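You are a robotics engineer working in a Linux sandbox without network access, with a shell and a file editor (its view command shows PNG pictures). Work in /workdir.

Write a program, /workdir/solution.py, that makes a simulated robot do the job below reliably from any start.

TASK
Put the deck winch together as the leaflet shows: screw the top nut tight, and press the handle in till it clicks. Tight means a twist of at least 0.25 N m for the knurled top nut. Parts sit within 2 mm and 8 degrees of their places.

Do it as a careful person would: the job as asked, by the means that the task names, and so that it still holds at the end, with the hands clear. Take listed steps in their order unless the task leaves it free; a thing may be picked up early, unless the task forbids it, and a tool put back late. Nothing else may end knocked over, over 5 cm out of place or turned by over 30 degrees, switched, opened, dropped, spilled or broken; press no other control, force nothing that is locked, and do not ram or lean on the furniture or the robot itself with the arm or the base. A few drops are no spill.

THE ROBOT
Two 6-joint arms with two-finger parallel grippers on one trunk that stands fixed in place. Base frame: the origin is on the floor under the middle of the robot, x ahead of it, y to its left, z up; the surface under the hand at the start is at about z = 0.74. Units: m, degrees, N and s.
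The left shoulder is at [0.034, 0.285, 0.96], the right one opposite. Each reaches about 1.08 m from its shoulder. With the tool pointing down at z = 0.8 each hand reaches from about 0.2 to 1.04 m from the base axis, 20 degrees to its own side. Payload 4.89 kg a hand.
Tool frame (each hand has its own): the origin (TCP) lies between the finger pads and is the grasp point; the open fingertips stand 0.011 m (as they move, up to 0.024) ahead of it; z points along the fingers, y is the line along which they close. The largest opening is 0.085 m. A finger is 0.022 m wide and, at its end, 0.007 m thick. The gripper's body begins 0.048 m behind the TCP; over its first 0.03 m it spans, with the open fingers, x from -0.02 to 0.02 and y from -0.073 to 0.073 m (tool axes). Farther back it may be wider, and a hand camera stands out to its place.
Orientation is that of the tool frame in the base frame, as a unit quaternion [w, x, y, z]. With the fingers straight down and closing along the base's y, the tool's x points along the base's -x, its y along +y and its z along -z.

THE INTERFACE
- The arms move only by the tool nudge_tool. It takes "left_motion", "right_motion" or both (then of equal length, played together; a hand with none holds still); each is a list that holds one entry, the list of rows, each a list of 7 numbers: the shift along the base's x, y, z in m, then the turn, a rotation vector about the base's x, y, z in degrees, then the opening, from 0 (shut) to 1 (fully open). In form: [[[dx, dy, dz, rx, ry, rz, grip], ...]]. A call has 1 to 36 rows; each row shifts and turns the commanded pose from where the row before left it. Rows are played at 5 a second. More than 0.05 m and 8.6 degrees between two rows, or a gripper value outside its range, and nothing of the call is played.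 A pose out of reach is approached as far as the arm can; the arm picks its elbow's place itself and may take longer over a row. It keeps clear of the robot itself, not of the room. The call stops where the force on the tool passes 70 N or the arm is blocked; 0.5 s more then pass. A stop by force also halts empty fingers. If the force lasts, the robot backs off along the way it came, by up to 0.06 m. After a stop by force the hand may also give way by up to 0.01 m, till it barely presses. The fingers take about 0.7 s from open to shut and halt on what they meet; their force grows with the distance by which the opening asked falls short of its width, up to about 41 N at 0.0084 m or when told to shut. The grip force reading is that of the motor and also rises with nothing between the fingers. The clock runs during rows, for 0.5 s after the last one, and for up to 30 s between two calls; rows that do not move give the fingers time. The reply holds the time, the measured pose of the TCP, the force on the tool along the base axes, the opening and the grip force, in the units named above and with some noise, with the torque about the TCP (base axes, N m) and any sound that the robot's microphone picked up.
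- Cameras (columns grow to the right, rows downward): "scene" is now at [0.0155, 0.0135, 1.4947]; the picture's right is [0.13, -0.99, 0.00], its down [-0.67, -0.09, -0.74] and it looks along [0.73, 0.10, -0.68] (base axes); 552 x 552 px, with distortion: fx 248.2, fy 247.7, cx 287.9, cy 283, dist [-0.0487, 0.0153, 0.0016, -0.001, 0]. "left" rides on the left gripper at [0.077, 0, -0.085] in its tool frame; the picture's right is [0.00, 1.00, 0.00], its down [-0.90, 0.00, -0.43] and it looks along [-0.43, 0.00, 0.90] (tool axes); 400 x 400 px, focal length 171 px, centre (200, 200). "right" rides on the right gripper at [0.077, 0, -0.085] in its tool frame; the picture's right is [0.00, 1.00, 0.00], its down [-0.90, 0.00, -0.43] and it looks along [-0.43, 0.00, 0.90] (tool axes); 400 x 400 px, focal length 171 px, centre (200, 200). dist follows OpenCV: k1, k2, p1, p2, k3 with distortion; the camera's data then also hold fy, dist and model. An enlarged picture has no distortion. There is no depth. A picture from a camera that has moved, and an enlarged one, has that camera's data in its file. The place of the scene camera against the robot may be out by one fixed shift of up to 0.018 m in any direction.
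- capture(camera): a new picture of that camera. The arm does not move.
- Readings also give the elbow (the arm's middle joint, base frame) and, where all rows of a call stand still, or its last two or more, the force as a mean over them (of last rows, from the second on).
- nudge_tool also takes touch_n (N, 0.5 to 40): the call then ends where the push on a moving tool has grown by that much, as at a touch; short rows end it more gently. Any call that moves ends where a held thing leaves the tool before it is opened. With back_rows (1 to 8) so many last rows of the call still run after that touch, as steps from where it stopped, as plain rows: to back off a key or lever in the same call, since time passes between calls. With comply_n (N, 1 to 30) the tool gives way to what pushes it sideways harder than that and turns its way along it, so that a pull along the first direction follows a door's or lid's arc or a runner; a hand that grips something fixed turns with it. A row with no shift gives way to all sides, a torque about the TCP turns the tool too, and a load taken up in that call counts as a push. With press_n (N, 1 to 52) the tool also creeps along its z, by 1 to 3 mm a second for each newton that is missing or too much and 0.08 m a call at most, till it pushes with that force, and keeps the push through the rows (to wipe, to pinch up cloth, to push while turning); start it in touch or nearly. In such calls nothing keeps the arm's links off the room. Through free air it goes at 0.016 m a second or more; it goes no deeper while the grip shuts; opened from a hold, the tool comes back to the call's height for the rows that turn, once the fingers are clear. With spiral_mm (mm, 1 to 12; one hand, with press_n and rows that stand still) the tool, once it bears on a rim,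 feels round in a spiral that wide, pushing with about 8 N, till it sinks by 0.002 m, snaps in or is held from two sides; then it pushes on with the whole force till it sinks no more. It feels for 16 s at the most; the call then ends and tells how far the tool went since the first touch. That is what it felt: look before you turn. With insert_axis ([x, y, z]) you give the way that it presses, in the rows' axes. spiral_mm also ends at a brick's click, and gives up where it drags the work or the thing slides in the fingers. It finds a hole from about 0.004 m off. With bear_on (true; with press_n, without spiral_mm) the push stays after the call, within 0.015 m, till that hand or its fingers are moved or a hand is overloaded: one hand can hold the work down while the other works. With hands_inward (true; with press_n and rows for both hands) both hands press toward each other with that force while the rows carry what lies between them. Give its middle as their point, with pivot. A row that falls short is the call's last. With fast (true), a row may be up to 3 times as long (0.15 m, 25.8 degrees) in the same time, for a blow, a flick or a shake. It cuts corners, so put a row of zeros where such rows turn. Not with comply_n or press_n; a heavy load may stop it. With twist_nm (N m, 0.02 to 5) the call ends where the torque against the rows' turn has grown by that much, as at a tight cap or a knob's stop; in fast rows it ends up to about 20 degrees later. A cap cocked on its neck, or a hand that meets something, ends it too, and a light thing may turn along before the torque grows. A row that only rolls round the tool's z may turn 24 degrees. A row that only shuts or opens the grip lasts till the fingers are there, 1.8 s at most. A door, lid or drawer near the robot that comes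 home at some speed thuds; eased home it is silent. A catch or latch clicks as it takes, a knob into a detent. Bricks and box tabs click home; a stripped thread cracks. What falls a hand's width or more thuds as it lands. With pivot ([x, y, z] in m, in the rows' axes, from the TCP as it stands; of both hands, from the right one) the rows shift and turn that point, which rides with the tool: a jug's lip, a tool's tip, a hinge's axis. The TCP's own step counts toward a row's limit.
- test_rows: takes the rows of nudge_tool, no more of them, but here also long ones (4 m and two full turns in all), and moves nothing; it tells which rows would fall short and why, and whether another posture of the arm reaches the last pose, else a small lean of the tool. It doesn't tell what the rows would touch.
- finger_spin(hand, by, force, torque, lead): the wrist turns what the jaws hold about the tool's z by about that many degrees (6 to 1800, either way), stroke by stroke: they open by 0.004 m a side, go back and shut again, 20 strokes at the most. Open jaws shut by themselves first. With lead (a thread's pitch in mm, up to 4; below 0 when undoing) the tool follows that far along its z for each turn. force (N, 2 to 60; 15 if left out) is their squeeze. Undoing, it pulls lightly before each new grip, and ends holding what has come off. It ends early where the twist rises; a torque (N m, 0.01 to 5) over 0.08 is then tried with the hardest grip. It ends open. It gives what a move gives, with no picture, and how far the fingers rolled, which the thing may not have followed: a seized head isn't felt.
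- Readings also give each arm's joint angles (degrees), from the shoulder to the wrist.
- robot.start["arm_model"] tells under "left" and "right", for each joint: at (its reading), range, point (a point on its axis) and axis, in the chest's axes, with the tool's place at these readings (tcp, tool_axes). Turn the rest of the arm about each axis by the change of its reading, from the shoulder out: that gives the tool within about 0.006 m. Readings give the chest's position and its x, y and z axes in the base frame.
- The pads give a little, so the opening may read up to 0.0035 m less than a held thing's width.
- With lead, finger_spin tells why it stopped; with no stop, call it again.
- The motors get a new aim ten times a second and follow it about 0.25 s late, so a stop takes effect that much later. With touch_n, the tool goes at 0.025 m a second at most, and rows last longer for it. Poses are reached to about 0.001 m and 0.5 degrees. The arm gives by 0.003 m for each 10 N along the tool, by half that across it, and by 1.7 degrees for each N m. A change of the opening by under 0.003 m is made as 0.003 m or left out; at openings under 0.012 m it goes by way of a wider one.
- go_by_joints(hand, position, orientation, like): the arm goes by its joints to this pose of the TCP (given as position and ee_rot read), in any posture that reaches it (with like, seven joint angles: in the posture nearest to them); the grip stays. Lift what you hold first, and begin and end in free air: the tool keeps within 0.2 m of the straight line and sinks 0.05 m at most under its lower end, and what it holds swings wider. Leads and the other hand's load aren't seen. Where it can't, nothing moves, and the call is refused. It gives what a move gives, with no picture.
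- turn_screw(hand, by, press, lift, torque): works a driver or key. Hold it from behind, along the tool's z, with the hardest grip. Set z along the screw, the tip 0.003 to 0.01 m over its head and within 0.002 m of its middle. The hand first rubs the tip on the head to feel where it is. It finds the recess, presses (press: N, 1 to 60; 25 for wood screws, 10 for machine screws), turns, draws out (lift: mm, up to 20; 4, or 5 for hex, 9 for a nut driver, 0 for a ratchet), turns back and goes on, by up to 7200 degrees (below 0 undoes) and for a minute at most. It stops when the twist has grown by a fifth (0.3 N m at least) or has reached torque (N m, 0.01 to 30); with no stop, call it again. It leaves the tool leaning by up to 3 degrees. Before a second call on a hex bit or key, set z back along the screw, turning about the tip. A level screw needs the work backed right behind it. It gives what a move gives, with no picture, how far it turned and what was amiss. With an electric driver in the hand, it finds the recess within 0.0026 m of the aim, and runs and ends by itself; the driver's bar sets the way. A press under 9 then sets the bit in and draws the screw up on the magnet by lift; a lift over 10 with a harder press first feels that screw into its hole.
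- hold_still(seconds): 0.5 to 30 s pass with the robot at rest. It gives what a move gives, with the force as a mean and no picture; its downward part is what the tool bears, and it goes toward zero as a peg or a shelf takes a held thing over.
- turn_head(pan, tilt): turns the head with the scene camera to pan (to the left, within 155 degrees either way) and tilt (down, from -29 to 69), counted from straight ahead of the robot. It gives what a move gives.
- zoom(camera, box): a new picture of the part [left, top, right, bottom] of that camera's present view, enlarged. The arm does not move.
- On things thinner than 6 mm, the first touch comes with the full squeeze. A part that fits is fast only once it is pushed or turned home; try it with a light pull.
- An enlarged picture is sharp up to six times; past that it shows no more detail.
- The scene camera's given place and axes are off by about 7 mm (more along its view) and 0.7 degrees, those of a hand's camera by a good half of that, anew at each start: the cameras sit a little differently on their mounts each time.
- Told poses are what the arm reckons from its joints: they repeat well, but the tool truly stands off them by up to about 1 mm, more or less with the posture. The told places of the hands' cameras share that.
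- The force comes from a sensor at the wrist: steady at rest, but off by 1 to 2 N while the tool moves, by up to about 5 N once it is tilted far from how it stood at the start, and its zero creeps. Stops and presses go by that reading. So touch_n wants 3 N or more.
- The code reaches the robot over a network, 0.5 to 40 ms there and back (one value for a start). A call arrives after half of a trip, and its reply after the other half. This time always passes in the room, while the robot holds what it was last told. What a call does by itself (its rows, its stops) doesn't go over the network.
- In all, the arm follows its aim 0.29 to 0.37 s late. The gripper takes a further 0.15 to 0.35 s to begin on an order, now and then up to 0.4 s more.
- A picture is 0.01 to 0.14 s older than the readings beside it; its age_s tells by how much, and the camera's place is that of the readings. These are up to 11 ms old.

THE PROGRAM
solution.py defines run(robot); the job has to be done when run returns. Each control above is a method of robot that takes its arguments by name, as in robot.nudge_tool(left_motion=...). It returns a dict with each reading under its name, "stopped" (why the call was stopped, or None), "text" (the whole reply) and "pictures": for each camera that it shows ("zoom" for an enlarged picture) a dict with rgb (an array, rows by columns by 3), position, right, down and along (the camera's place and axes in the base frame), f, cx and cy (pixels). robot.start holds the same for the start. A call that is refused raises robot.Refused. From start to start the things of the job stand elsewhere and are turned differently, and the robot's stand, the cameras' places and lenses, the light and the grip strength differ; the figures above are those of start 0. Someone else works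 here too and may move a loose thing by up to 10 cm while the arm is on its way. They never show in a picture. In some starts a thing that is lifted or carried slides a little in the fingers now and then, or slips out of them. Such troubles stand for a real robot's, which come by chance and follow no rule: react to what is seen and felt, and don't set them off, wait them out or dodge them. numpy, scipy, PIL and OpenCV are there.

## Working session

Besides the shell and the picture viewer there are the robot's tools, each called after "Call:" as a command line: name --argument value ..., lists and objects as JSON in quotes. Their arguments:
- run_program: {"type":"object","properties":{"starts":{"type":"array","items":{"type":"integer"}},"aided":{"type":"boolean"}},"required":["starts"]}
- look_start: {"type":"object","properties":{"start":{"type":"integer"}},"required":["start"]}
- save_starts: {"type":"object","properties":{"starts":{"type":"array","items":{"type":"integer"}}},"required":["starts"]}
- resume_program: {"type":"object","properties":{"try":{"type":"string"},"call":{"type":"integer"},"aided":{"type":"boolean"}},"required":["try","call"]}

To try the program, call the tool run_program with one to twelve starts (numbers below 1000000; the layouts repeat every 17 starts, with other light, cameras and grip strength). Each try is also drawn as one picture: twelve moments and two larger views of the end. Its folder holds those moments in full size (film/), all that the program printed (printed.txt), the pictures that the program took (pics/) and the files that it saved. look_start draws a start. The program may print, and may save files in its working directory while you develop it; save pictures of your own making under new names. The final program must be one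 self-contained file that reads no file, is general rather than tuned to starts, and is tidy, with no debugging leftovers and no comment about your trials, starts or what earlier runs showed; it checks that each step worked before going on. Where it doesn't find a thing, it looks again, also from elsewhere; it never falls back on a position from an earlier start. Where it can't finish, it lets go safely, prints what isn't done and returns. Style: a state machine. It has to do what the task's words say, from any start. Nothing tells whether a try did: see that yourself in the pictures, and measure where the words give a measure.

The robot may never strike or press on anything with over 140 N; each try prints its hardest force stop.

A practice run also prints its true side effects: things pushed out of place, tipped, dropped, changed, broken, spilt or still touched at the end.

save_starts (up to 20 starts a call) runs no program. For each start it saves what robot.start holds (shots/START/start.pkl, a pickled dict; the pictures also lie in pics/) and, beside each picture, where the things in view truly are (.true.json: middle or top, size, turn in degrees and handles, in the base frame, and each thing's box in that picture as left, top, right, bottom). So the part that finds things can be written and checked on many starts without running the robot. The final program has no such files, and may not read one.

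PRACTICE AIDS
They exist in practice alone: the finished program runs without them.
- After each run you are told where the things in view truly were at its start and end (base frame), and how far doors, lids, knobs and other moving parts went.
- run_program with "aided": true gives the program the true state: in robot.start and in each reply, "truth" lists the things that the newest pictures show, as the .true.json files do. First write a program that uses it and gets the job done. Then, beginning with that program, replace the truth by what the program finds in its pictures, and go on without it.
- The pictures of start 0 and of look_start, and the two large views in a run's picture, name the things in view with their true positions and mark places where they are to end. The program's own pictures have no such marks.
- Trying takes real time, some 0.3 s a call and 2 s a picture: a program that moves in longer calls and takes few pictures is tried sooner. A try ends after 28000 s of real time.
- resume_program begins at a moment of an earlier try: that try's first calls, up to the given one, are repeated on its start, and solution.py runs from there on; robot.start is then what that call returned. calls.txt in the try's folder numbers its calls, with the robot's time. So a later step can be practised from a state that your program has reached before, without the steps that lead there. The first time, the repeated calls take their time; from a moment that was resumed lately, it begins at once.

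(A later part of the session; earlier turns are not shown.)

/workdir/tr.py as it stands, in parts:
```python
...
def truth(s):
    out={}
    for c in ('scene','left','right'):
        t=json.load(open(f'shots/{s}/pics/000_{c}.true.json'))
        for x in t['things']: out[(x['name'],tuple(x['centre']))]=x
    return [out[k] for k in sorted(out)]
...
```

```bash
cd /workdir && cat src/a_geometry.py src/b_shapes.py src/c_vision.py
```

```text
"""Puts the deck winch together, part by part, in the order of its leaflet.

Every thing on the bench has a small 3-D model. The models are fitted to the pictures to
find the things, and the same models keep the arms clear of them. A state machine at the
end of the file fetches each part, seats it and looks whether it sits.
Units: m, degrees and N; the outlines of the models are written in mm.
"""
import itertools
from dataclasses import dataclass
from functools import cached_property

import cv2
import numpy as np
from scipy.optimize import least_squares
from scipy.spatial.transform import Rotation

MM = 0.001
X, Y, Z = np.eye(3)
TABLE = 0.74


# ---------------------------------------------------------------- poses

def pose(rotation=np.eye(3), position=(0, 0, 0)):
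    matrix = np.eye(4)
    matrix[:3, :3], matrix[:3, 3] = rotation, position
    return matrix


def shift(vector):
    return pose(position=vector)


def turn(vector):
    """The pose that turns by a rotation vector in degrees."""
    return pose(cv2.Rodrigues(np.radians(np.asarray(vector, float)))[0])


def turn_about(point, vector):
    return shift(point) @ turn(vector) @ shift(-np.asarray(point))


def turn_between(first, second):
    """The rotation vector (degrees, base axes) that takes one pose's axes to another's."""
    return Rotation.from_matrix(second[:3, :3] @ first[:3, :3].T).as_rotvec(degrees=True)


def inverse(frame):
    return pose(frame[:3, :3].T, -frame[:3, 3] @ frame[:3, :3])


def carry(frame, points):
    """Points given in a frame, told in the frame's parent."""
    return np.asarray(points) @ frame[:3, :3].T + frame[:3, 3]


def within(frame, points):
    """Points given in a frame's parent, told in the frame."""
    return (np.asarray(points) - frame[:3, 3]) @ frame[:3, :3]


def length(vectors):
    return np.linalg.norm(vectors, axis=-1)


def unit(vectors):
    return vectors / np.maximum(length(vectors), 1e-12)[..., None]


def angle(first, second):
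    return np.degrees(np.arccos(np.clip(unit(first) @ unit(second), -1, 1)))


def heading(vector):
    return np.degrees(np.arctan2(vector[1], vector[0]))


def wrap(degrees, period=360):
    return (degrees + period / 2) % period - period / 2


def ramp(values, zero, one):
    return np.clip((values - zero) / (one - zero), 0, 1)


# ---------------------------------------------------------------- models of the things

def lathe(profile, at=(0, 0), sides=48):
    """Rings of a turned solid; the (radius, height) profile runs outward, up and inward."""
    angles = np.linspace(0, 2 * np.pi, sides, endpoint=False)
    return np.array([np.c_[at[0] + radius * np.cos(angles), at[1] + radius * np.sin(angles),
                           np.full(sides, height)] for radius, height in profile])


def tube(inner, outer, top, foot=0, at=(0, 0)):
    return lathe([(inner, foot), (outer, foot), (outer, top), (inner, top), (inner, foot)], at)


def prism(outline, foot, top, hole=None):
    """Rings of an anticlockwise outline drawn upward, with or without a hole through it."""
    outline = np.array(outline, float)
    core = np.broadcast_to(outline.mean(0), outline.shape) if hole is None else hole
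    levels = [(core, foot), (outline, foot), (outline, top), (core, top), (core, foot)]
    return np.array([np.c_[ring, np.full(len(ring), height)] for ring, height in levels])


def block(x0, x1, y0, y1, foot, top):
    return prism([(x0, y0), (x1, y0), (x1, y1), (x0, y1)], foot, top)


def slab(outline, x0, x1):
    """A (y, z) outline drawn out along x."""
    return prism(outline, x0, x1)[..., [2, 0, 1]]


def mirrored(lower_half):
    return np.array(lower_half + [(x, -y) for x, y in reversed(lower_half)], float)


def toothed(count, root, tip, bore, top):
    angles = np.radians((np.arange(count)[:, None] * 360 / count + [-8.6, -3.6, 3.6, 8.6]).ravel())
    spokes = np.c_[np.cos(angles), np.sin(angles)]
    return prism(spokes * np.tile([root, tip, tip, root], count)[:, None], 0, top, spokes * bore)


class Shape:
    """A solid made of coloured stacks of rings, sampled over its faces and along its edges."""

    def __init__(self, name, spacing, *pieces):
        self.name, self.spacing = name, spacing * MM
        faces, edges, colours = [], [], []
        for colour, rings in pieces:
            ahead = np.roll(rings, -1, 1)
            quads = np.stack([rings[:-1], ahead[:-1], ahead[1:], rings[1:]], 2) * MM
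            normals = unit(np.cross(quads[:, :, 2] - quads[:, :, 0], quads[:, :, 3] - quads[:, :, 1]))
            faces.append(self._face_samples(quads, normals))
            edges.append(self._edge_samples(quads, normals))
            colours += [colour] * len(faces[-1])
        self.points, self.normals = np.concatenate(faces).transpose(1, 0, 2)
        self.edge_points, self.edge_steps, *self.edge_sides = np.concatenate(edges).transpose(1, 0, 2)
        self.sharp = (self.edge_sides[0] * self.edge_sides[1]).sum(1) < 0.8
        self.colours = np.array(colours)
        self.low, self.high = self.edge_points.min(0), self.edge_points.max(0)
        self.middle, self.size = (self.low + self.high) / 2, length(self.high - self.low)

    def _fractions(self, span):
        count = max(1, int(np.ceil(span / self.spacing)))
        return (np.arange(count) + 0.5) / count

    def _face_samples(self, quads, normals):
        samples = []
        for (a, b, c, d), normal in zip(quads.reshape(-1, 4, 3), normals.reshape(-1, 3)):
            if length(normal) > 0.5:
                across = self._fractions(1.5 * max(length(b - a), length(c - d)))[:, None, None]
                along = self._fractions(1.5 * max(length(d - a), length(c - b)))[None, :, None]
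                near, far = a + across * (b - a), d + across * (c - d)
                points = (near + along * (far - near)).reshape(-1, 3)
                samples.append(np.stack([points, np.broadcast_to(normal, points.shape)], 1))
        samples = np.concatenate(samples)
        cells = np.c_[np.floor(samples[:, 0] / self.spacing), np.round(samples[:, 1])]
        return samples[np.sort(np.unique(cells, axis=0, return_index=True)[1])]

    def _edge_samples(self, quads, normals):
        samples = []
        for corner, neighbours in (1, np.roll(normals, 1, 0)), (3, np.roll(normals, 1, 1)):
            for quad, one, other in zip(quads.reshape(-1, 4, 3), normals.reshape(-1, 3), neighbours.reshape(-1, 3)):
                span = quad[corner] - quad[0]
                if length(span) > 1e-6 and length(np.cross(one, other)) > 0.02:
                    fractions = self._fractions(length(span))
                    samples += [(quad[0] + part * span, span / len(fractions), one, other) for part in fractions]
        return np.array(samples)


PAWL_OUTLINE = mirrored([(-4.5, -1.9), (-1.9, -4.5), (1.9, -4.5), (13, -1.2)])
POCKET = carry(turn(-90 * Z), prism(mirrored([(-8, -3.3), (-3.3, -8), (2.4, -8), (16.5, -3.8)]), 24, 32,
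                                    mirrored([(-5, -2.1), (-2.1, -5), (2, -5), (13.5, -1.6)]))) + 33 * X
SCREWS = np.array([(x, y, 15) for x in (-62, 62) for y in (-62, 62)]) * MM
CRANK = 155

BASE = Shape('base', 2,
             ('brown', block(-75, 75, -75, 75, 0, 14)),
             ('brass', lathe([(57, 14), (57, 22), (55, 24), (16.5, 24), (16.5, 48), (12, 48), (12, 110), (9.7, 111),
                              (9.7, 133), (9, 134), (6.8, 134), (6.8, 116), (0, 116), (0, 14), (57, 14)])),
             ('brass', tube(5.7, 10.5, 34, 24, (0, 32))), ('brass', tube(5.7, 10.5, 34, 24, (0, -32))),
             ('brass', POCKET), ('brass', POCKET * [-1, -1, 1]),
             *[('steel', lathe([(0, 14), (5.4, 14), (0, 15.5), (0, 14)], screw[:2] / MM, 16)) for screw in SCREWS])
BOARD = Shape('parts board', 3,
              ('wood', block(-95, 95, -85, 85, 0, 12)),
              ('wood', lathe([(0, 12), (16, 12), (16, 21), (11.5, 21), (11.5, 26), (0, 26), (0, 12)], (-52, 48))),
              ('wood', lathe([(0, 12), (20, 12), (20, 21), (9, 21), (9, 26), (0, 26), (0, 12)], (40, 45))))
REST = Shape('handle rest', 3,
             ('wood', block(-100, -50, -25, 25, 0, 23)), ('wood', block(-50, 60, -25, 25, 0, 6)),
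             ('wood', block(60, 100, -25, 25, 0, 28)))
LEAFLET = Shape('leaflet', 8,
                ('paper', block(-210, 210, -96, 96, 0, 2)),
                ('paper', slab([(-96, 2), (-92, 2), (4, 263), (0, 265)], -210, 210)),
                *[('paper', slab([(-90, 2), (85, 2), (-18, 200)], x - 2, x + 2)) for x in (-126, 126)])

AXLE = Shape('gear axle', 1, ('steel', lathe([(0, 0), (3.9, 0), (5, 1.1), (5, 26.9), (3.9, 28), (0, 28), (0, 0)])))
GEAR = Shape('gear', 1, ('gold', toothed(12, 11.7, 14.4, 5.3, 14)))
PAWL = Shape('pawl', 1, ('steel', prism(PAWL_OUTLINE, 0, 20)))
WASHER = Shape('thrust washer', 1.5, ('white', tube(12.5, 21.5, 5)))
BEARING = Shape('roller bearing', 1.5, ('black', tube(12.5, 18, 22)))
SPACER = Shape('bearing spacer', 1.5, ('red', tube(12.5, 17, 12)))
DRUM = Shape('drum', 2.5, ('steel', lathe([(49, 0), (53, 0), (53, 27), (48, 35), (28, 49), (26, 53), (26, 70), (30, 78),
                                           (30, 87), (29, 88), (18.5, 88), (18.5, 29), (49, 26), (49, 0)])))
RING = Shape('top ring', 1.5, ('black', tube(10.4, 29, 8)))
NUT = Shape('top nut', 1.5, ('gold', tube(10.2, 19.5, 12)))
HANDLE = Shape('handle', 2,
               ('steel', lathe([(0, 0), (5, 0), (6.1, 1.2), (6.1, 17.5), (15, 17.5), (15, 36), (11, 39), (0, 39), (0, 0)])),
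               ('steel', prism(mirrored([(10, -11), (CRANK - 8, -8.5)]), 23, 35)),
               ('steel', tube(0, 12, 36, 22, (CRANK, 0))),
               ('red', lathe([(0, 36), (11.3, 36), (13.3, 70), (13, 98.5), (9, 103), (0, 103), (0, 36)], (CRANK, 0))))


@dataclass(eq=False)
class Body:
    """A thing at a place, and how well the pictures bear that out."""
    shape: Shape
    frame: np.ndarray
    score: float = 0.0

    @cached_property
    def points(self):
        return carry(self.frame, self.shape.points)

    @property
    def middle(self):
        return carry(self.frame, self.shape.middle)

    @property
    def axis(self):
        return self.frame[:3, 2]

    def moved(self, motion):
        return Body(self.shape, motion @ self.frame, self.score)


# ---------------------------------------------------------------- pictures

# Colours as soft ranges of (lightness, warmth, greenness), each counted from the bench top's.
COLOURS = {}
CHANNELS = np.float32([[1 / 3, 1 / 3, 1 / 3], [1, 0, -1], [-0.5, 1, -0.5]])


def sample(image, pixels):
    pixels = np.asarray(pixels, np.float32)
    return cv2.remap(image, pixels[..., 0], pixels[..., 1], cv2.INTER_LINEAR)


def spread_out(weights, count):
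    """Indices of about so many items, evenly spaced by weight."""
    total = np.cumsum(weights)
    return np.searchsorted(total, (np.arange(count) + 0.5) / count * total[-1]) if len(total) else np.zeros(0, int)


class View:
    """A picture and the pose of the camera that took it."""

    def __init__(self, rgb, focal, centre, frame, screens=()):
        self.rgb, self.focal, self.centre, self.frame = rgb, focal, np.array(centre, float), frame
        self.screens = screens
        self.width = len(rgb)
        self.bench_tint = np.zeros(3, np.float32)
        self._colours, self._depths = {}, {}

    @property
    def eye(self):
        return self.frame[:3, 3]

    def project(self, points):
        local = within(self.frame, points)
        depth = np.maximum(local[..., 2], MM)
        return self.focal * local[..., :2] / depth[..., None] + self.centre, depth

    def ray(self, pixels):
        slopes = (np.asarray(pixels) - self.centre) / self.focal
        return np.concatenate([slopes, np.ones_like(slopes[..., :1])], -1) @ self.frame[:3, :3].T

    def at_height(self, pixels, height):
        ray = self.ray(pixels)
        return self.eye + ray * (height - self.eye[2]) / ray[..., 2:]

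    def pixels_per_metre(self, point):
        return self.focal / self.project(point)[1]

    def holds(self, pixels, border=2):
        return ((pixels > border) & (pixels < self.width - 1 - border)).all(-1)

    def shrunk(self, factor):
        if factor < 1.3:
            return self
        width = round(self.width / factor)
        scale = width / self.width
        small = View(cv2.resize(self.rgb, (width, width), interpolation=cv2.INTER_AREA), self.focal * scale,
                     (self.centre + 0.5) * scale - 0.5, self.frame, self.screens)
        small.bench_tint = self.bench_tint
        return small

    @cached_property
    def tint(self):
        return cv2.GaussianBlur(np.log(self.rgb.astype(np.float32) + 20) @ CHANNELS.T, (0, 0), 0.9)

    def colour(self, name):
        """How well each pixel agrees with a named colour, from 0 to 1."""
        if name not in self._colours:
            relative = (self.tint - self.bench_tint).transpose(2, 0, 1)
            self._colours[name] = np.prod([np.minimum(ramp(channel, a, b), ramp(channel, d, c))
                                           for channel, (a, b, c, d) in zip(relative, COLOURS[name])], 0)
        return self._colours[name]

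    @cached_property
    def gradients(self):
        """Each pixel's edge energy, and the same resolved along twice the edge's angle."""
        weighted = self.tint * np.float32([1, 1.6, 1.6])
        across, down = (cv2.Sobel(weighted, -1, *order, scale=1 / 8) for order in ((1, 0), (0, 1)))
        return np.dstack([(across ** 2 + down ** 2).sum(2), (across ** 2 - down ** 2).sum(2), 2 * (across * down).sum(2)])

    @cached_property
    def faint(self):
        """The energy below which an edge counts for little."""
        return 0.018 ** 2 + 6 * float(np.percentile(self.gradients[::3, ::3, 0], 30))

    @cached_property
    def grain(self):
        return self.gradients[..., 1:] / (self.gradients[..., :1] + self.faint)

    @cached_property
    def soft_grain(self):
        return cv2.GaussianBlur(self.grain, (0, 0), 1.2)

    def depth_map(self, body):
        """Coarse depths of a body's near side: the map, its corner and the size of a cell."""
        pixels, depth = self.project(body.points)
        cell = max(1.0, 1.5 * body.shape.spacing * self.focal / max(depth.min(), 0.05))
        pixels = np.clip(pixels, -2 * cell, self.width + 2 * cell)
        corner = pixels.min(0) - 2 * cell
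        cells = ((pixels - corner) / cell).astype(int)
        depths = np.full(cells.max(0) + 3, 9, np.float32)
        np.minimum.at(depths.reshape(-1), cells[:, 0] * depths.shape[1] + cells[:, 1], depth.astype(np.float32))
        return cv2.dilate(depths, cv2.getStructuringElement(cv2.MORPH_CROSS, (3, 3))), corner, cell

    def visible(self, points, own=None, others=()):
        """Which points are in the picture and hidden by neither a body nor the hand."""
        pixels, depth = self.project(points)
        seen = self.holds(pixels)
        for body in others:
            if body not in self._depths:
                self._depths[body] = self.depth_map(body) if self.holds(self.project(body.points[::9])[0]).any() else None
        maps = [(self._depths[body], body) for body in others if self._depths[body]]
        for (depths, corner, cell), body in maps + ([(self.depth_map(own), own)] if own else []):
            cells = np.clip(((pixels - corner) / cell).astype(int), 0, np.array(depths.shape) - 1)
            seen &= depth < depths[cells[:, 0], cells[:, 1]] + 2 * body.shape.spacing
        for frame, low, high in self.screens:
            eye = within(frame, self.eye)
            bounds = (np.array([low, high])[:, None] - eye) / (within(frame, points) - eye + 1e-9)
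            seen &= bounds.min(0).max(1) > np.minimum(bounds.max(0).min(1), 1)
        return seen


class Outline:
    """What a body would show in a view: points on its edges and on its faces."""

    def __init__(self, body, view, others=(), count=160):
        shape, eye = body.shape, within(body.frame, view.eye)
        one, other = (((eye - shape.edge_points) * side).sum(1) > 0 for side in shape.edge_sides)
        edges = np.flatnonzero((one != other) | (one & shape.sharp))
        shown = length(np.cross(shape.edge_steps[edges], unit(eye - shape.edge_points[edges])))
        edges = edges[spread_out(shown, count)]
        facing = (unit(eye - shape.points) * shape.normals).sum(1)
        skyward = ramp(shape.normals @ body.frame[2, :3], -0.02, 0.6)
        faces = spread_out(np.maximum(facing, 0) * np.where(shape.colours == 'steel', skyward + 1e-3, 1), count // 2)

        points = carry(body.frame, np.r_[shape.edge_points[edges], shape.points[faces]])
        seen = view.visible(points, body, others)
        edges, faces = edges[seen[:len(edges)]], faces[seen[len(edges):]]
        self.view, self.share = view, seen[-(count // 2):].mean()
        self.points, face_points = np.split(points[seen], [len(edges)])
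        self.pixels, self.face_pixels = view.project(self.points)[0], view.project(face_points)[0]
        self.face_colours = shape.colours[faces]
        along = unit(view.project(self.points + shape.edge_steps[edges] @ body.frame[:3, :3].T)[0] - self.pixels)
        self.normals = along[:, ::-1] * [1, -1]
        self.doubled = np.c_[self.normals[:, 0] ** 2 - self.normals[:, 1] ** 2, 2 * self.normals.prod(1)]

    @property
    def usable(self):
        return len(self.points) >= 8 and len(self.face_pixels) >= 4

    def agreement(self, shifts=np.zeros((1, 2)), soft=False):
        """How well the edges and the colours match the picture, for each shift in pixels."""
        if not self.usable:
            return np.zeros((2, len(shifts)))
        grain = sample(self.view.soft_grain if soft else self.view.grain, self.pixels[:, None] + shifts)
        colours = [sample(self.view.colour(name), self.face_pixels[self.face_colours == name][:, None] + shifts)
                   for name in set(self.face_colours)]
        return np.array([(grain * self.doubled[:, None]).sum(2).mean(0), np.concatenate(colours).mean(0)])

    def score(self, shifts=np.zeros((1, 2)), soft=False):
        edges, colours = self.agreement(shifts, soft)
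        return (edges + 0.15) * (0.2 + 0.8 * colours) * ramp(self.share, 0, 0.4)

    def matches(self, reach):
        """For each edge point, the nearest good edge of the picture within so many pixels, and a weight."""
        steps = np.arange(-np.ceil(reach) - 1, np.ceil(reach) + 2)
        lines = self.pixels[:, None] + steps[:, None] * self.normals[:, None]
        aside = self.normals[:, None, ::-1] * [1.5, -1.5]
        energy = np.mean([sample(self.view.gradients, lines + side * aside) for side in (-1, 0, 1)], 0)
        aligned = (energy[..., 1:] * self.doubled[:, None]).sum(2)
        height = np.sqrt(np.maximum(energy[..., 0] + aligned, 0))
        before, here, after = height[:, :-2], height[:, 1:-1], height[:, 2:]
        quality = np.maximum(aligned / (energy[..., 0] + 2 * self.view.faint), 0)[:, 1:-1]
        quality *= (here >= before) & (here > after)
        best = np.arange(len(lines)), (quality * np.exp(-(steps[1:-1] / reach) ** 2)).argmax(1)
        offsets = steps[1:-1][best[1]] + ((after - before) / np.maximum(2 * (2 * here - before - after), 1e-9))[best].clip(-1, 1)
        return self.pixels + offsets[:, None] * self.normals, quality[best]


def rate(body, views, others=()):
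    """The body with its score over the views that show it."""
    outlines = [Outline(body, view, others) for view in views]
    weights = [outline.share + 0.15 for outline in outlines]
    return Body(body.shape, body.frame, float(np.average([outline.score()[0] for outline in outlines], weights=weights)))


def freedom(shifts, turns, axes=np.eye(4)):
    """The ways in which a fit may move a body: so many mm along and degrees about three axes."""
    return np.kron(np.eye(2), axes[:3, :3]) * np.r_[np.array(shifts) * MM, np.radians(turns)]


ON_THE_LEVEL = freedom((20, 20, 0), (0, 0, 30))
ANY_WAY = freedom((20, 20, 10), (20, 20, 20))


def fit(body, views, ways, others=(), reaches=(5, 4, 3, 2, 2)):
    """Moves a body till its edges lie on those of the pictures."""
    pivot, start, amounts = body.middle, body, np.zeros(6)
    for reach in reaches:
        outlines = [outline for view in views if (outline := Outline(body, view, others, 240)).usable]
        found = [(outline, within(body.frame, outline.points), *outline.matches(reach)) for outline in outlines]
        for slack in reach, reach / 2, reach / 3:
            stiffness, pull = 8 * np.eye(6), -8 * amounts
            for outline, local, targets, weights in found:
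                view, points = outline.view, carry(body.frame, local)
                pixels, depth = view.project(points)
                gaps = ((targets - pixels) * outline.normals).sum(1)
                outward = ((pixels - view.centre) * outline.normals).sum(1)
                slopes = np.c_[view.focal * outline.normals, -outward] / depth[:, None] @ view.frame[:3, :3].T
                rows = np.c_[slopes, np.cross(points - body.middle, slopes)] @ ways
                weighted = rows.T * (weights / (1 + (gaps / slack) ** 2))
                stiffness += weighted @ rows
                pull += weighted @ gaps
            amounts = amounts + np.linalg.solve(stiffness, pull)
            motion = ways @ amounts
            body = start.moved(shift(motion[:3]) @ turn_about(pivot, np.degrees(motion[3:])))
    return rate(body, views, others)


def slide(body, view, reach, others=()):
    """The body at its best place within a level distance, keeping its attitude."""
    span = min(reach * view.pixels_per_metre(body.middle), view.width / 2)
    steps = np.arange(-np.ceil(span / 1.5), np.ceil(span / 1.5) + 1) * 1.5
    shifts = np.stack(np.meshgrid(steps, steps), -1).reshape(-1, 2)
    scores = Outline(body, view, others, 90).score(shifts, soft=True)
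    place = view.at_height(view.project(body.middle)[0] + shifts[scores.argmax()], body.middle[2])
    return Body(body.shape, shift(place - body.middle) @ body.frame, float(scores.max()))


def best_of(bodies, count=None):
    ranked = sorted(bodies, key=lambda body: -body.score)
    return ranked[:count] if count else ranked[0]
```

```bash
cd /workdir && cat x/lib0.py x/dv.py x/ba3.py x/ba4.py lm.py tr.py
```

```text
import numpy as np, pickle, time
from scipy.spatial.transform import Rotation as Rot
R0=np.diag([-1.,1,-1])
def rz(a): return Rot.from_euler('z',a,degrees=True).as_matrix()
def ry(a): return Rot.from_euler('y',a,degrees=True).as_matrix()
def rx(a): return Rot.from_euler('x',a,degrees=True).as_matrix()
def ori(yaw,lean=0,roll=0): return rz(yaw)@ry(-lean)@rx(roll)@R0
CAM_P=np.array([0.077,0,-0.085]); a=np.radians(25.4)
CAM_R=np.array([[0,1,0],[-np.cos(a),0,-np.sin(a)],[-np.sin(a),0,np.cos(a)]]).T
class X:
    def __init__(s,robot):
        s.r=robot; s.last=robot.start; s.g={h:min(1,s.last[h+'_gripper_width']/0.085) if s.last[h+'_grip_force']<5 else 0 for h in('left','right')}; s.log=[]
        s.truth=robot.start.get('truth')
    def pose(s,h):
        q=s.last[h+'_ee_rot']; return np.array(s.last[h+'_position']),Rot.from_quat([*q[1:],q[0]]).as_matrix()
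    def nudge(s,h,rows,**k):
        s.last=s.r.nudge_tool(**{h+'_motion':[[list(map(float,r)) for r in rows]]},**k)
        return s.last
    def rep(s,h,tag=''):
        l=s.last; extra=[x for x in l['text'].split('\n') if not x.startswith(('left','right','chest','head','t:'))]
        print(tag,'t',l['t'],l[h+'_position'],'F',l[h+'_wrist_force'],'M',l[h+'_moment'],'w',l[h+'_gripper_width'],l[h+'_grip_force'],l['stopped'],extra)
    def go(s,h,p=None,R=None,g=None,step=0.04,**k):
        p0,Ra=s.pose(h); p=p0 if p is None else np.array(p,float); R=Ra if R is None else R
        if g is not None: s.g[h]=g
        rv=Rot.from_matrix(R@Ra.T).as_rotvec(degrees=True)
        n=int(max(1,np.ceil(np.linalg.norm(p-p0)/step),np.ceil(np.linalg.norm(rv)/8)))
        rows=[[*((p-p0)/n),*(rv/n),s.g[h]]]*n
        for i in range(0,n,36):
            s.nudge(h,rows[i:i+36],**k)
            if s.last['stopped']: break
        if s.last['stopped'] and not k: s.rep(h,'STOP')
        return s.last
    def cam(s,h):
        p,R=s.pose(h); return p+R@CAM_P,R@CAM_R
    def shot(s,h,P,size,tag=''):
        if h=='scene':
            c=s.r.start['pictures']['scene'] if 'scene' in s.r.start['pictures'] else s.r.capture(camera='scene')['pictures']['scene']
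            p=c['position'];R=np.array([c['right'],c['down'],c['along']]).T; f,cx,cy,W=c['f'],c['cx'],c['cy'],552
        else: p,R=s.cam(h); f,cx,cy,W=171.4,200,200,400
        v=R.T@(np.array(P)-p); u=np.array([cx,cy])+f*v[:2]/v[2]; r=min(W/2,max(W/12,f*size/2/v[2])); u=np.clip(u,r,W-r)
        z=s.r.zoom(camera=h,box=[float(x) for x in(u[0]-r,u[1]-r,u[0]+r,u[1]+r)])
        s.log.append(dict(tag=tag,h=h,pic=z['pictures']['zoom'],truth=z.get('truth'),read={k:v for k,v in s.last.items() if k not in('pictures','text','truth','arm_model')}))
        if z.get('truth'): s.truth=z['truth']
        return z
    def view(s,h,P,yaw,lean,d,off=0,roll=0):
        R=ori(yaw,lean,roll); a=R@CAM_R@np.array([0,-np.sin(np.radians(off)),np.cos(np.radians(off))])
        s.go(h,np.array(P)-a*d-R@CAM_P,R); s.nudge(h,[[0]*6+[s.g[h]]])
    def save(s): pickle.dump(s.log,open('log.pkl','wb'))
    def find(s,name): return [t for t in s.truth if t['name']==name]
import sys,pickle,glob,time
sys.path[:0]=['.','x']
t0=time.time()
for f in sorted(glob.glob('src/[a-y]_*.py')): exec(compile(open(f).read(),f,'exec'))
from mont import mont
np.set_printoptions(precision=3,suppress=True,linewidth=170)
NAMES={'gear axle':AXLE,'winch gear':GEAR,'winch pawl':PAWL,'thrust washer':WASHER,'roller bearing':BEARING,'bearing spacer':SPACER,'winch drum':DRUM,'top ring':RING,'knurled top nut':NUT,'winch handle':HANDLE,'winch parts board':BOARD,'handle rest':REST,'leaflet':LEAFLET}
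def tbody(t):
    s=NAMES[t['name']]; return Body(s,shift(t['centre'])@turn(t['yaw']*Z)@shift(-s.middle))
def draw(view,bodies,k=2,others=None,col=(0,255,0),text=''):
    im=cv2.resize(view.rgb[:,:,::-1],None,fx=k,fy=k,interpolation=cv2.INTER_CUBIC)
    for b in bodies:
        o=Outline(b,view,[c for c in (bodies if others is None else others) if c is not b],int(np.clip(b.shape.size*view.pixels_per_metre(b.middle)*k*.8,60,900)))
        for p in o.pixels: cv2.circle(im,tuple(np.round(((p+.5)*k-.5)*4).astype(int)),3,col,-1,cv2.LINE_AA,2)
    cv2.putText(im,text,(3,14),0,.45,(0,255,255),1)
    return im
import sys,pickle
sys.path[:0]=['.','src']
from a_geometry import *
from mont import mont
np.set_printoptions(precision=2,suppress=True,linewidth=170)
MOUNT=shift([.077,0,-.085])@turn(-25.4*Y)@turn(90*Z)
def tool(l):
    p=l['pic'];R=Rotation.from_matrix(np.array([p['right'],p['down'],p['along']]).T).as_matrix()
    return pose(R@MOUNT[:3,:3].T,l['read'][l['h']+'_position'])
def cam(l,c):
    T=tool(l)
    if len(c)>6: T=turn_about(T[:3,3],[*c[6:8],0])@T
    return T@shift(c[:3]*MM)@MOUNT@turn(c[3:6])
def proj(l,c,P):
    v=within(cam(l,c),P);p=l['pic']; return p['f']*v[...,:2]/v[...,2:]+[p['cx']-.5,p['cy']-.5]
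def back(l,c,uv,z):
    p=l['pic'];C=cam(l,c);d=C[:3,:3]@np.r_[(np.array(uv)-[p['cx']-.5,p['cy']-.5])/p['f'],1];return C[:3,3]+d*(z-C[2,3])/d[2]
def ortho(l,c,O,U,V,half,res):
    g=np.arange(-half,half+res/2,res); a,b=np.meshgrid(g,g)
    uv=proj(l,c,np.array(O)+a[...,None]*np.array(U)+b[...,None]*np.array(V)).astype(np.float32)
    return cv2.remap(l['pic']['rgb'],uv[...,0],uv[...,1],cv2.INTER_CUBIC)
def screw(l,c,P,reach=.03):
    res=.0004; im=np.log(ortho(l,c,P,X,Y,reach+.01,res).astype(np.float32)+20); pale=im[...,2]-im[...,0]
    g=np.arange(-22,23)*res/MM; a,b=np.meshgrid(g,g); r=np.hypot(a,b); th=np.arctan2(b,a)
    f=lambda k:cv2.filter2D(pale,-1,(k/k.sum()).astype(np.float32))
    s=f(r<4)-np.max([f((r>6)&(r<8.5)&(np.cos(th-t)>.86)) for t in np.arange(8)*np.pi/4],0)
    s=s[22:-22,22:-22]; i,j=np.unravel_index(s.argmax(),s.shape)
    if s.max()<.2: return
    w=pale[i:i+45,j:j+45]; hi,lo=np.median(w[r<4]),np.median(w[(r>6.5)&(r<8.5)])
    w=ramp(w,lo+.3*(hi-lo),lo+.7*(hi-lo))*(r<7.5)
    o=(np.array([j,i])+22)*res-reach-.01+np.array([(w*a).sum(),(w*b).sum()])/w.sum()*MM
    return proj(l,c,P+[*o,0]),np.sqrt(w.sum()/np.pi)*res/MM,s.max()
SC=np.array([[62,62,15.3],[62,-62,15.3],[-62,-62,15.3],[-62,62,15.3]])*MM
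def S(b): return carry(shift(b[:3]*MM)@turn(b[3]*Z),SC)
def calib(L,b0,n=8,verbose=False):
    obs=[(l,k,*o) for l in L for k,P in enumerate(S(b0)) if (o:=screw(l,np.zeros(6),P))]
    f=lambda x:np.concatenate([(proj(l,x[4:],S(x)[k])-u) for l,k,u,_,_ in obs])
    r=least_squares(f,np.r_[b0,np.zeros(n)],loss='soft_l1',f_scale=.5)
    if verbose: print(len(obs),r.x,'rms',np.sqrt(np.mean(r.fun**2)).round(2),'sd',np.sqrt(np.diag(np.linalg.pinv(r.jac.T@r.jac)))*.25, np.percentile([o[3] for o in obs],[0,50,100]))
    return r.x
if __name__=='__main__':
    L=pickle.load(open('runs/004_start0/log.pkl','rb'))
    for n in(6,8):
        x=calib(L[:10],np.array([790,0,740,0.]),n,1)
    for s in(1,3,8):
        L=pickle.load(open(f'runs/006_start{s}/log.pkl','rb'))
        w=[t for t in L[0]['all'] if t['name']=='thrust washer'][0]['centre']; b0=np.array({1:[790,-100,740,0.],3:[740,50,740,0.],8:[690,50,740,0.]}[s])
        for h in('left','right'):
            print(s,h)
            for n in(6,8): calib([l for l in L if l['h']==h and l['tag']=='cal'],b0,n,1)
import ba3
from ba3 import *
def fk(j,sg):
    Zt=shift([.06,.42*sg,.96])@turn(-sg*j[0]*Z)
    return Zt@turn(j[1]*Y)@shift(.425*Z)@turn(j[2]*Y)@shift(.392*Z)@turn(-j[3]*Y)@shift([.1,-sg*.134,0])@turn(sg*(j[4]-90)*X)@turn(sg*j[5]*Z)@turn(180*Y)@shift(.242*Z)
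def projm(l,c,P,mode):
    T=tool(l);p=l['pic'];f=p['f']
    if 'j' in mode:
        j=np.delete(l['read'][l['h']+'_joint angles'],2);sg=1 if l['h']=='left' else -1
        T=fk(j+np.r_[0,c[6:10],0],sg)@inverse(fk(j,sg))@T
    if 't' in mode: T=turn_about(T[:3,3],[*c[6:8],0])@T
    if 'f' in mode: f=f*(1+c[10]/100)
    if 'c' in mode: T=shift(c[11]*(p['position']-(T@MOUNT)[:3,3]))@T
    v=within(T@shift(c[:3]*MM)@MOUNT@turn(c[3:6]),P); return f*v[...,:2]/v[...,2:]+[p['cx']-.5,p['cy']-.5]
sets=[(pickle.load(open('runs/004_start0/log.pkl','rb'))[:10],[790,0,740,0.])]
for s in(1,3,8):
    L=pickle.load(open(f'runs/006_start{s}/log.pkl','rb'))
    for h in('left','right'): sets.append(([l for l in L if l['h']==h and l['tag']=='cal'],{1:[790,-100,740,0.],3:[740,50,740,0.],8:[690,50,740,0.]}[s]))
for L,b0 in sets:
    b0=np.array(b0);obs=[(l,k,*o) for l in L for k,P in enumerate(S(b0)) if (o:=screw(l,np.zeros(6),P))]
    print()
    for mode in('','t','j','f','c','tf'):
        f=lambda x:np.concatenate([(projm(l,x[4:],S(x)[k],mode)-u) for l,k,u,_,_ in obs]+[x[10:14]*.2/.3,x[14:]*.05])
        r=least_squares(f,np.r_[b0,np.zeros(12)]); print(mode.ljust(3),np.sqrt(np.mean(r.fun[:-6]**2)).round(3),r.x)
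import sys,pickle,cv2
from mont import mont
# usage: lm.py run tagprefix cols size [from to]
L=pickle.load(open(f'runs/{sys.argv[1]}/log.pkl','rb'))
ims=[]
for i,l in enumerate(L):
    if l['tag'].startswith(sys.argv[2]) or sys.argv[2]=='-':
        im=l['pic']['rgb'][:,:,::-1].copy(); cv2.putText(im,f"{i} {l['tag']}",(3,14),0,0.45,(0,255,255),1); ims.append(im)
if len(sys.argv)>5: ims=ims[int(sys.argv[5]):int(sys.argv[6])]
mont(ims,'v/a.png',int(sys.argv[3]),int(sys.argv[4]))
import json
def truth(s):
    out={}
    for c in ('scene','left','right'):
        t=json.load(open(f'shots/{s}/pics/000_{c}.true.json'))
        for x in t['things']: out[(x['name'],tuple(x['centre']))]=x
    return [out[k] for k in sorted(out)]
if __name__=='__main__':
  for s in range(17):
    T=truth(s)
    print('---',s,len([x for x in T if x['name'] not in('leaflet','handle rest','winch parts board','anchor down button')]))
    for x in T:
        if x['name'] in('winch handle','handle rest','knurled top nut') or x.get('tilt',0)!=0 or (x.get('foot_top_z',[.74])[0]!=.74 and x['name'] not in('thrust washer','top ring')): print('  ',x['name'],x['centre'],x['yaw'],x['tilt'],x['foot_top_z'])
```

View /workdir/start0/pics/000_scene.png

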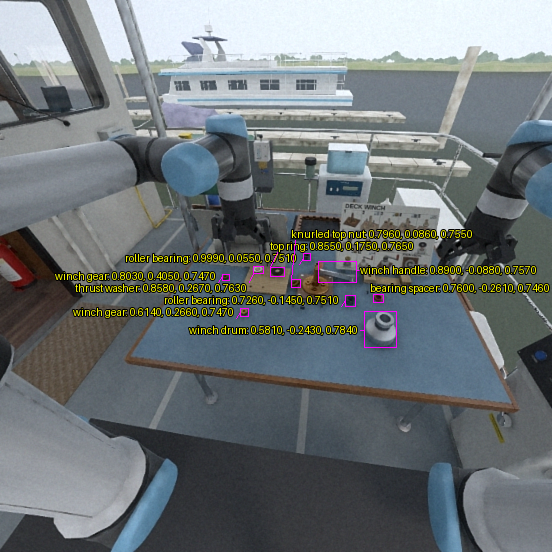

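```bash
cd /workdir && python lm.py 004_start0 - 6 260 && cat mont.py x/m1.py && python - <<'E'
from tr import truth
for s in (1,):
    for x in truth(s): print(x)
E
```

```text
import sys,cv2,numpy as np
def mont(files,out,cols,size=None):
    ims=[cv2.imread(f) if isinstance(f,str) else f for f in files]
    if size: ims=[cv2.resize(i,(size,int(size*i.shape[0]/i.shape[1])),interpolation=cv2.INTER_CUBIC if size>i.shape[1] else cv2.INTER_AREA) for i in ims]
    h=max(i.shape[0] for i in ims);w=max(i.shape[1] for i in ims)
    rows=(len(ims)+cols-1)//cols
    M=np.zeros((rows*h,cols*w,3),np.uint8)
    for k,i in enumerate(ims): M[k//cols*h:k//cols*h+i.shape[0],k%cols*w:k%cols*w+i.shape[1]]=i
    cv2.imwrite(out,M)
if __name__=='__main__':
    mont(sys.argv[4:],sys.argv[1],int(sys.argv[2]),int(sys.argv[3]) or None)
from ba import *
sys.path.insert(0,'.')
from mont import mont
L=pickle.load(open('runs/004_start0/log.pkl','rb'))
x=np.load('x/c0.npy'); c=x[5:]; B=x[:2]
def grid(im,half,res,step=0.01,o=(0,0),sg=(1,1)):
    im=np.ascontiguousarray(im[:,:,::-1]); ov=im.copy()
    for t in np.arange(-half,half+1e-9,step):
        k=int(round((t+half)/res)); cv2.line(ov,(k,0),(k,9999),(255,255,0),1); cv2.line(ov,(0,k),(9999,k),(255,255,0),1)
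    im=cv2.addWeighted(im,.7,ov,.3,0)
    for t in np.arange(-half,half+1e-9,step):
        k=int(round((t+half)/res)); cv2.putText(im,f'{(o[0]+sg[0]*t)*1e3:.0f}',(k+2,12),0,.4,(0,255,255)); cv2.putText(im,f'{(o[1]+sg[1]*t)*1e3:.0f}',(2,k-2),0,.4,(0,255,255))
    return im
if __name__=='__main__':
  ims=[grid(ortho(L[2]['pic'],c,[*B,.81],[0,1,0],[0,0,-1],.08,.0002),.08,.0002,o=(0,.07),sg=(1,-1)),
     grid(ortho(L[1]['pic'],c,[*B,.81],[0,1,0],[0,0,-1],.08,.0002),.08,.0002,o=(0,.07),sg=(1,-1)),
     grid(ortho(L[5]['pic'],c,[*B,.81],[1,0,0],[0,0,-1],.08,.0002),.08,.0002,o=(0,.07),sg=(1,-1)),
     grid(ortho(L[4]['pic'],c,[*B,.772],[1,0,0],[0,-1,0],.06,.00015),.06,.00015,sg=(1,-1))]
  mont(ims,'v/a.png',2)
  for i,uv,z in[(15,[161,188],.768),(16,[161,191],.754),(17,[163,191],.766),(18,[158,189],.769)]: print(back(L[i]['pic'],c,uv,z))
{'name': 'bearing spacer', 'centre': [1.008, -0.019, 0.746], 'size': [0.034, 0.034, 0.012], 'yaw': 92.0, 'tilt': 0, 'foot_top_z': [0.74, 0.752], 'box': [255, 291, 266, 300]}
{'name': 'gear axle', 'centre': [0.635, -0.162, 0.754], 'size': [0.01, 0.01, 0.028], 'yaw': -153.0, 'tilt': 0, 'foot_top_z': [0.74, 0.768], 'box': [225, 200, 231, 208]}
{'name': 'gear axle', 'centre': [0.663, 0.246, 0.754], 'size': [0.01, 0.01, 0.028], 'yaw': -42.0, 'tilt': 0, 'foot_top_z': [0.74, 0.768], 'box': [375, 209, 389, 217]}
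{'name': 'knurled top nut', 'centre': [0.687, 0.104, 0.746], 'size': [0.04, 0.04, 0.012], 'yaw': -138.0, 'tilt': 0, 'foot_top_z': [0.74, 0.752], 'box': [314, 211, 332, 226]}
{'name': 'leaflet', 'centre': [0.991, 0.26, 0.873], 'size': [0.42, 0.193, 0.265], 'yaw': 90.0, 'tilt': 0, 'foot_top_z': [0.74, 1.005], 'box': [275, 271, 400, 393]}
{'name': 'roller bearing', 'centre': [0.599, -0.115, 0.751], 'size': [0.036, 0.036, 0.022], 'yaw': 89.0, 'tilt': 0, 'foot_top_z': [0.74, 0.762], 'box': [239, 182, 256, 198]}
{'name': 'roller bearing', 'centre': [0.663, -0.272, 0.751], 'size': [0.036, 0.036, 0.022], 'yaw': -155.0, 'tilt': 0, 'foot_top_z': [0.74, 0.762], 'box': [179, 205, 193, 220]}
{'name': 'thrust washer', 'centre': [0.858, 0.167, 0.763], 'size': [0.043, 0.043, 0.005], 'yaw': -90.0, 'tilt': 0, 'foot_top_z': [0.761, 0.766], 'box': [322, 263, 338, 275]}
{'name': 'top ring', 'centre': [0.855, 0.075, 0.765], 'size': [0.058, 0.058, 0.008], 'yaw': -90.0, 'tilt': 0, 'foot_top_z': [0.761, 0.769]}
{'name': 'winch drum', 'centre': [0.625, -0.383, 0.784], 'size': [0.106, 0.106, 0.088], 'yaw': 121.0, 'tilt': 0, 'foot_top_z': [0.74, 0.828], 'box': [117, 179, 163, 227]}
{'name': 'winch gear', 'centre': [0.519, -0.011, 0.747], 'size': [0.028, 0.027, 0.014], 'yaw': -9.0, 'tilt': 0, 'foot_top_z': [0.74, 0.754], 'box': [289, 150, 304, 164]}
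{'name': 'winch gear', 'centre': [0.751, 0.309, 0.747], 'size': [0.028, 0.027, 0.014], 'yaw': -70.0, 'tilt': 0, 'foot_top_z': [0.74, 0.754], 'box': [380, 232, 395, 243]}
{'name': 'winch handle', 'centre': [0.855, -0.428, 0.797], 'size': [0.184, 0.03, 0.103], 'yaw': -85.0, 'tilt': 0, 'foot_top_z': [0.746, 0.849], 'box': [132, 264, 167, 276]}
{'name': 'winch parts board', 'centre': [0.81, 0.115, 0.753], 'size': [0.19, 0.17, 0.026], 'yaw': -90.0, 'tilt': 0, 'foot_top_z': [0.74, 0.766], 'box': [286, 229, 358, 274]}
{'name': 'winch pawl', 'centre': [0.858, -0.016, 0.75], 'size': [0.018, 0.009, 0.02], 'yaw': -156.0, 'tilt': 0, 'foot_top_z': [0.74, 0.76]}
{'name': 'winch pawl', 'centre': [0.884, -0.172, 0.75], 'size': [0.018, 0.009, 0.02], 'yaw': -173.0, 'tilt': 0, 'foot_top_z': [0.74, 0.76]}
```

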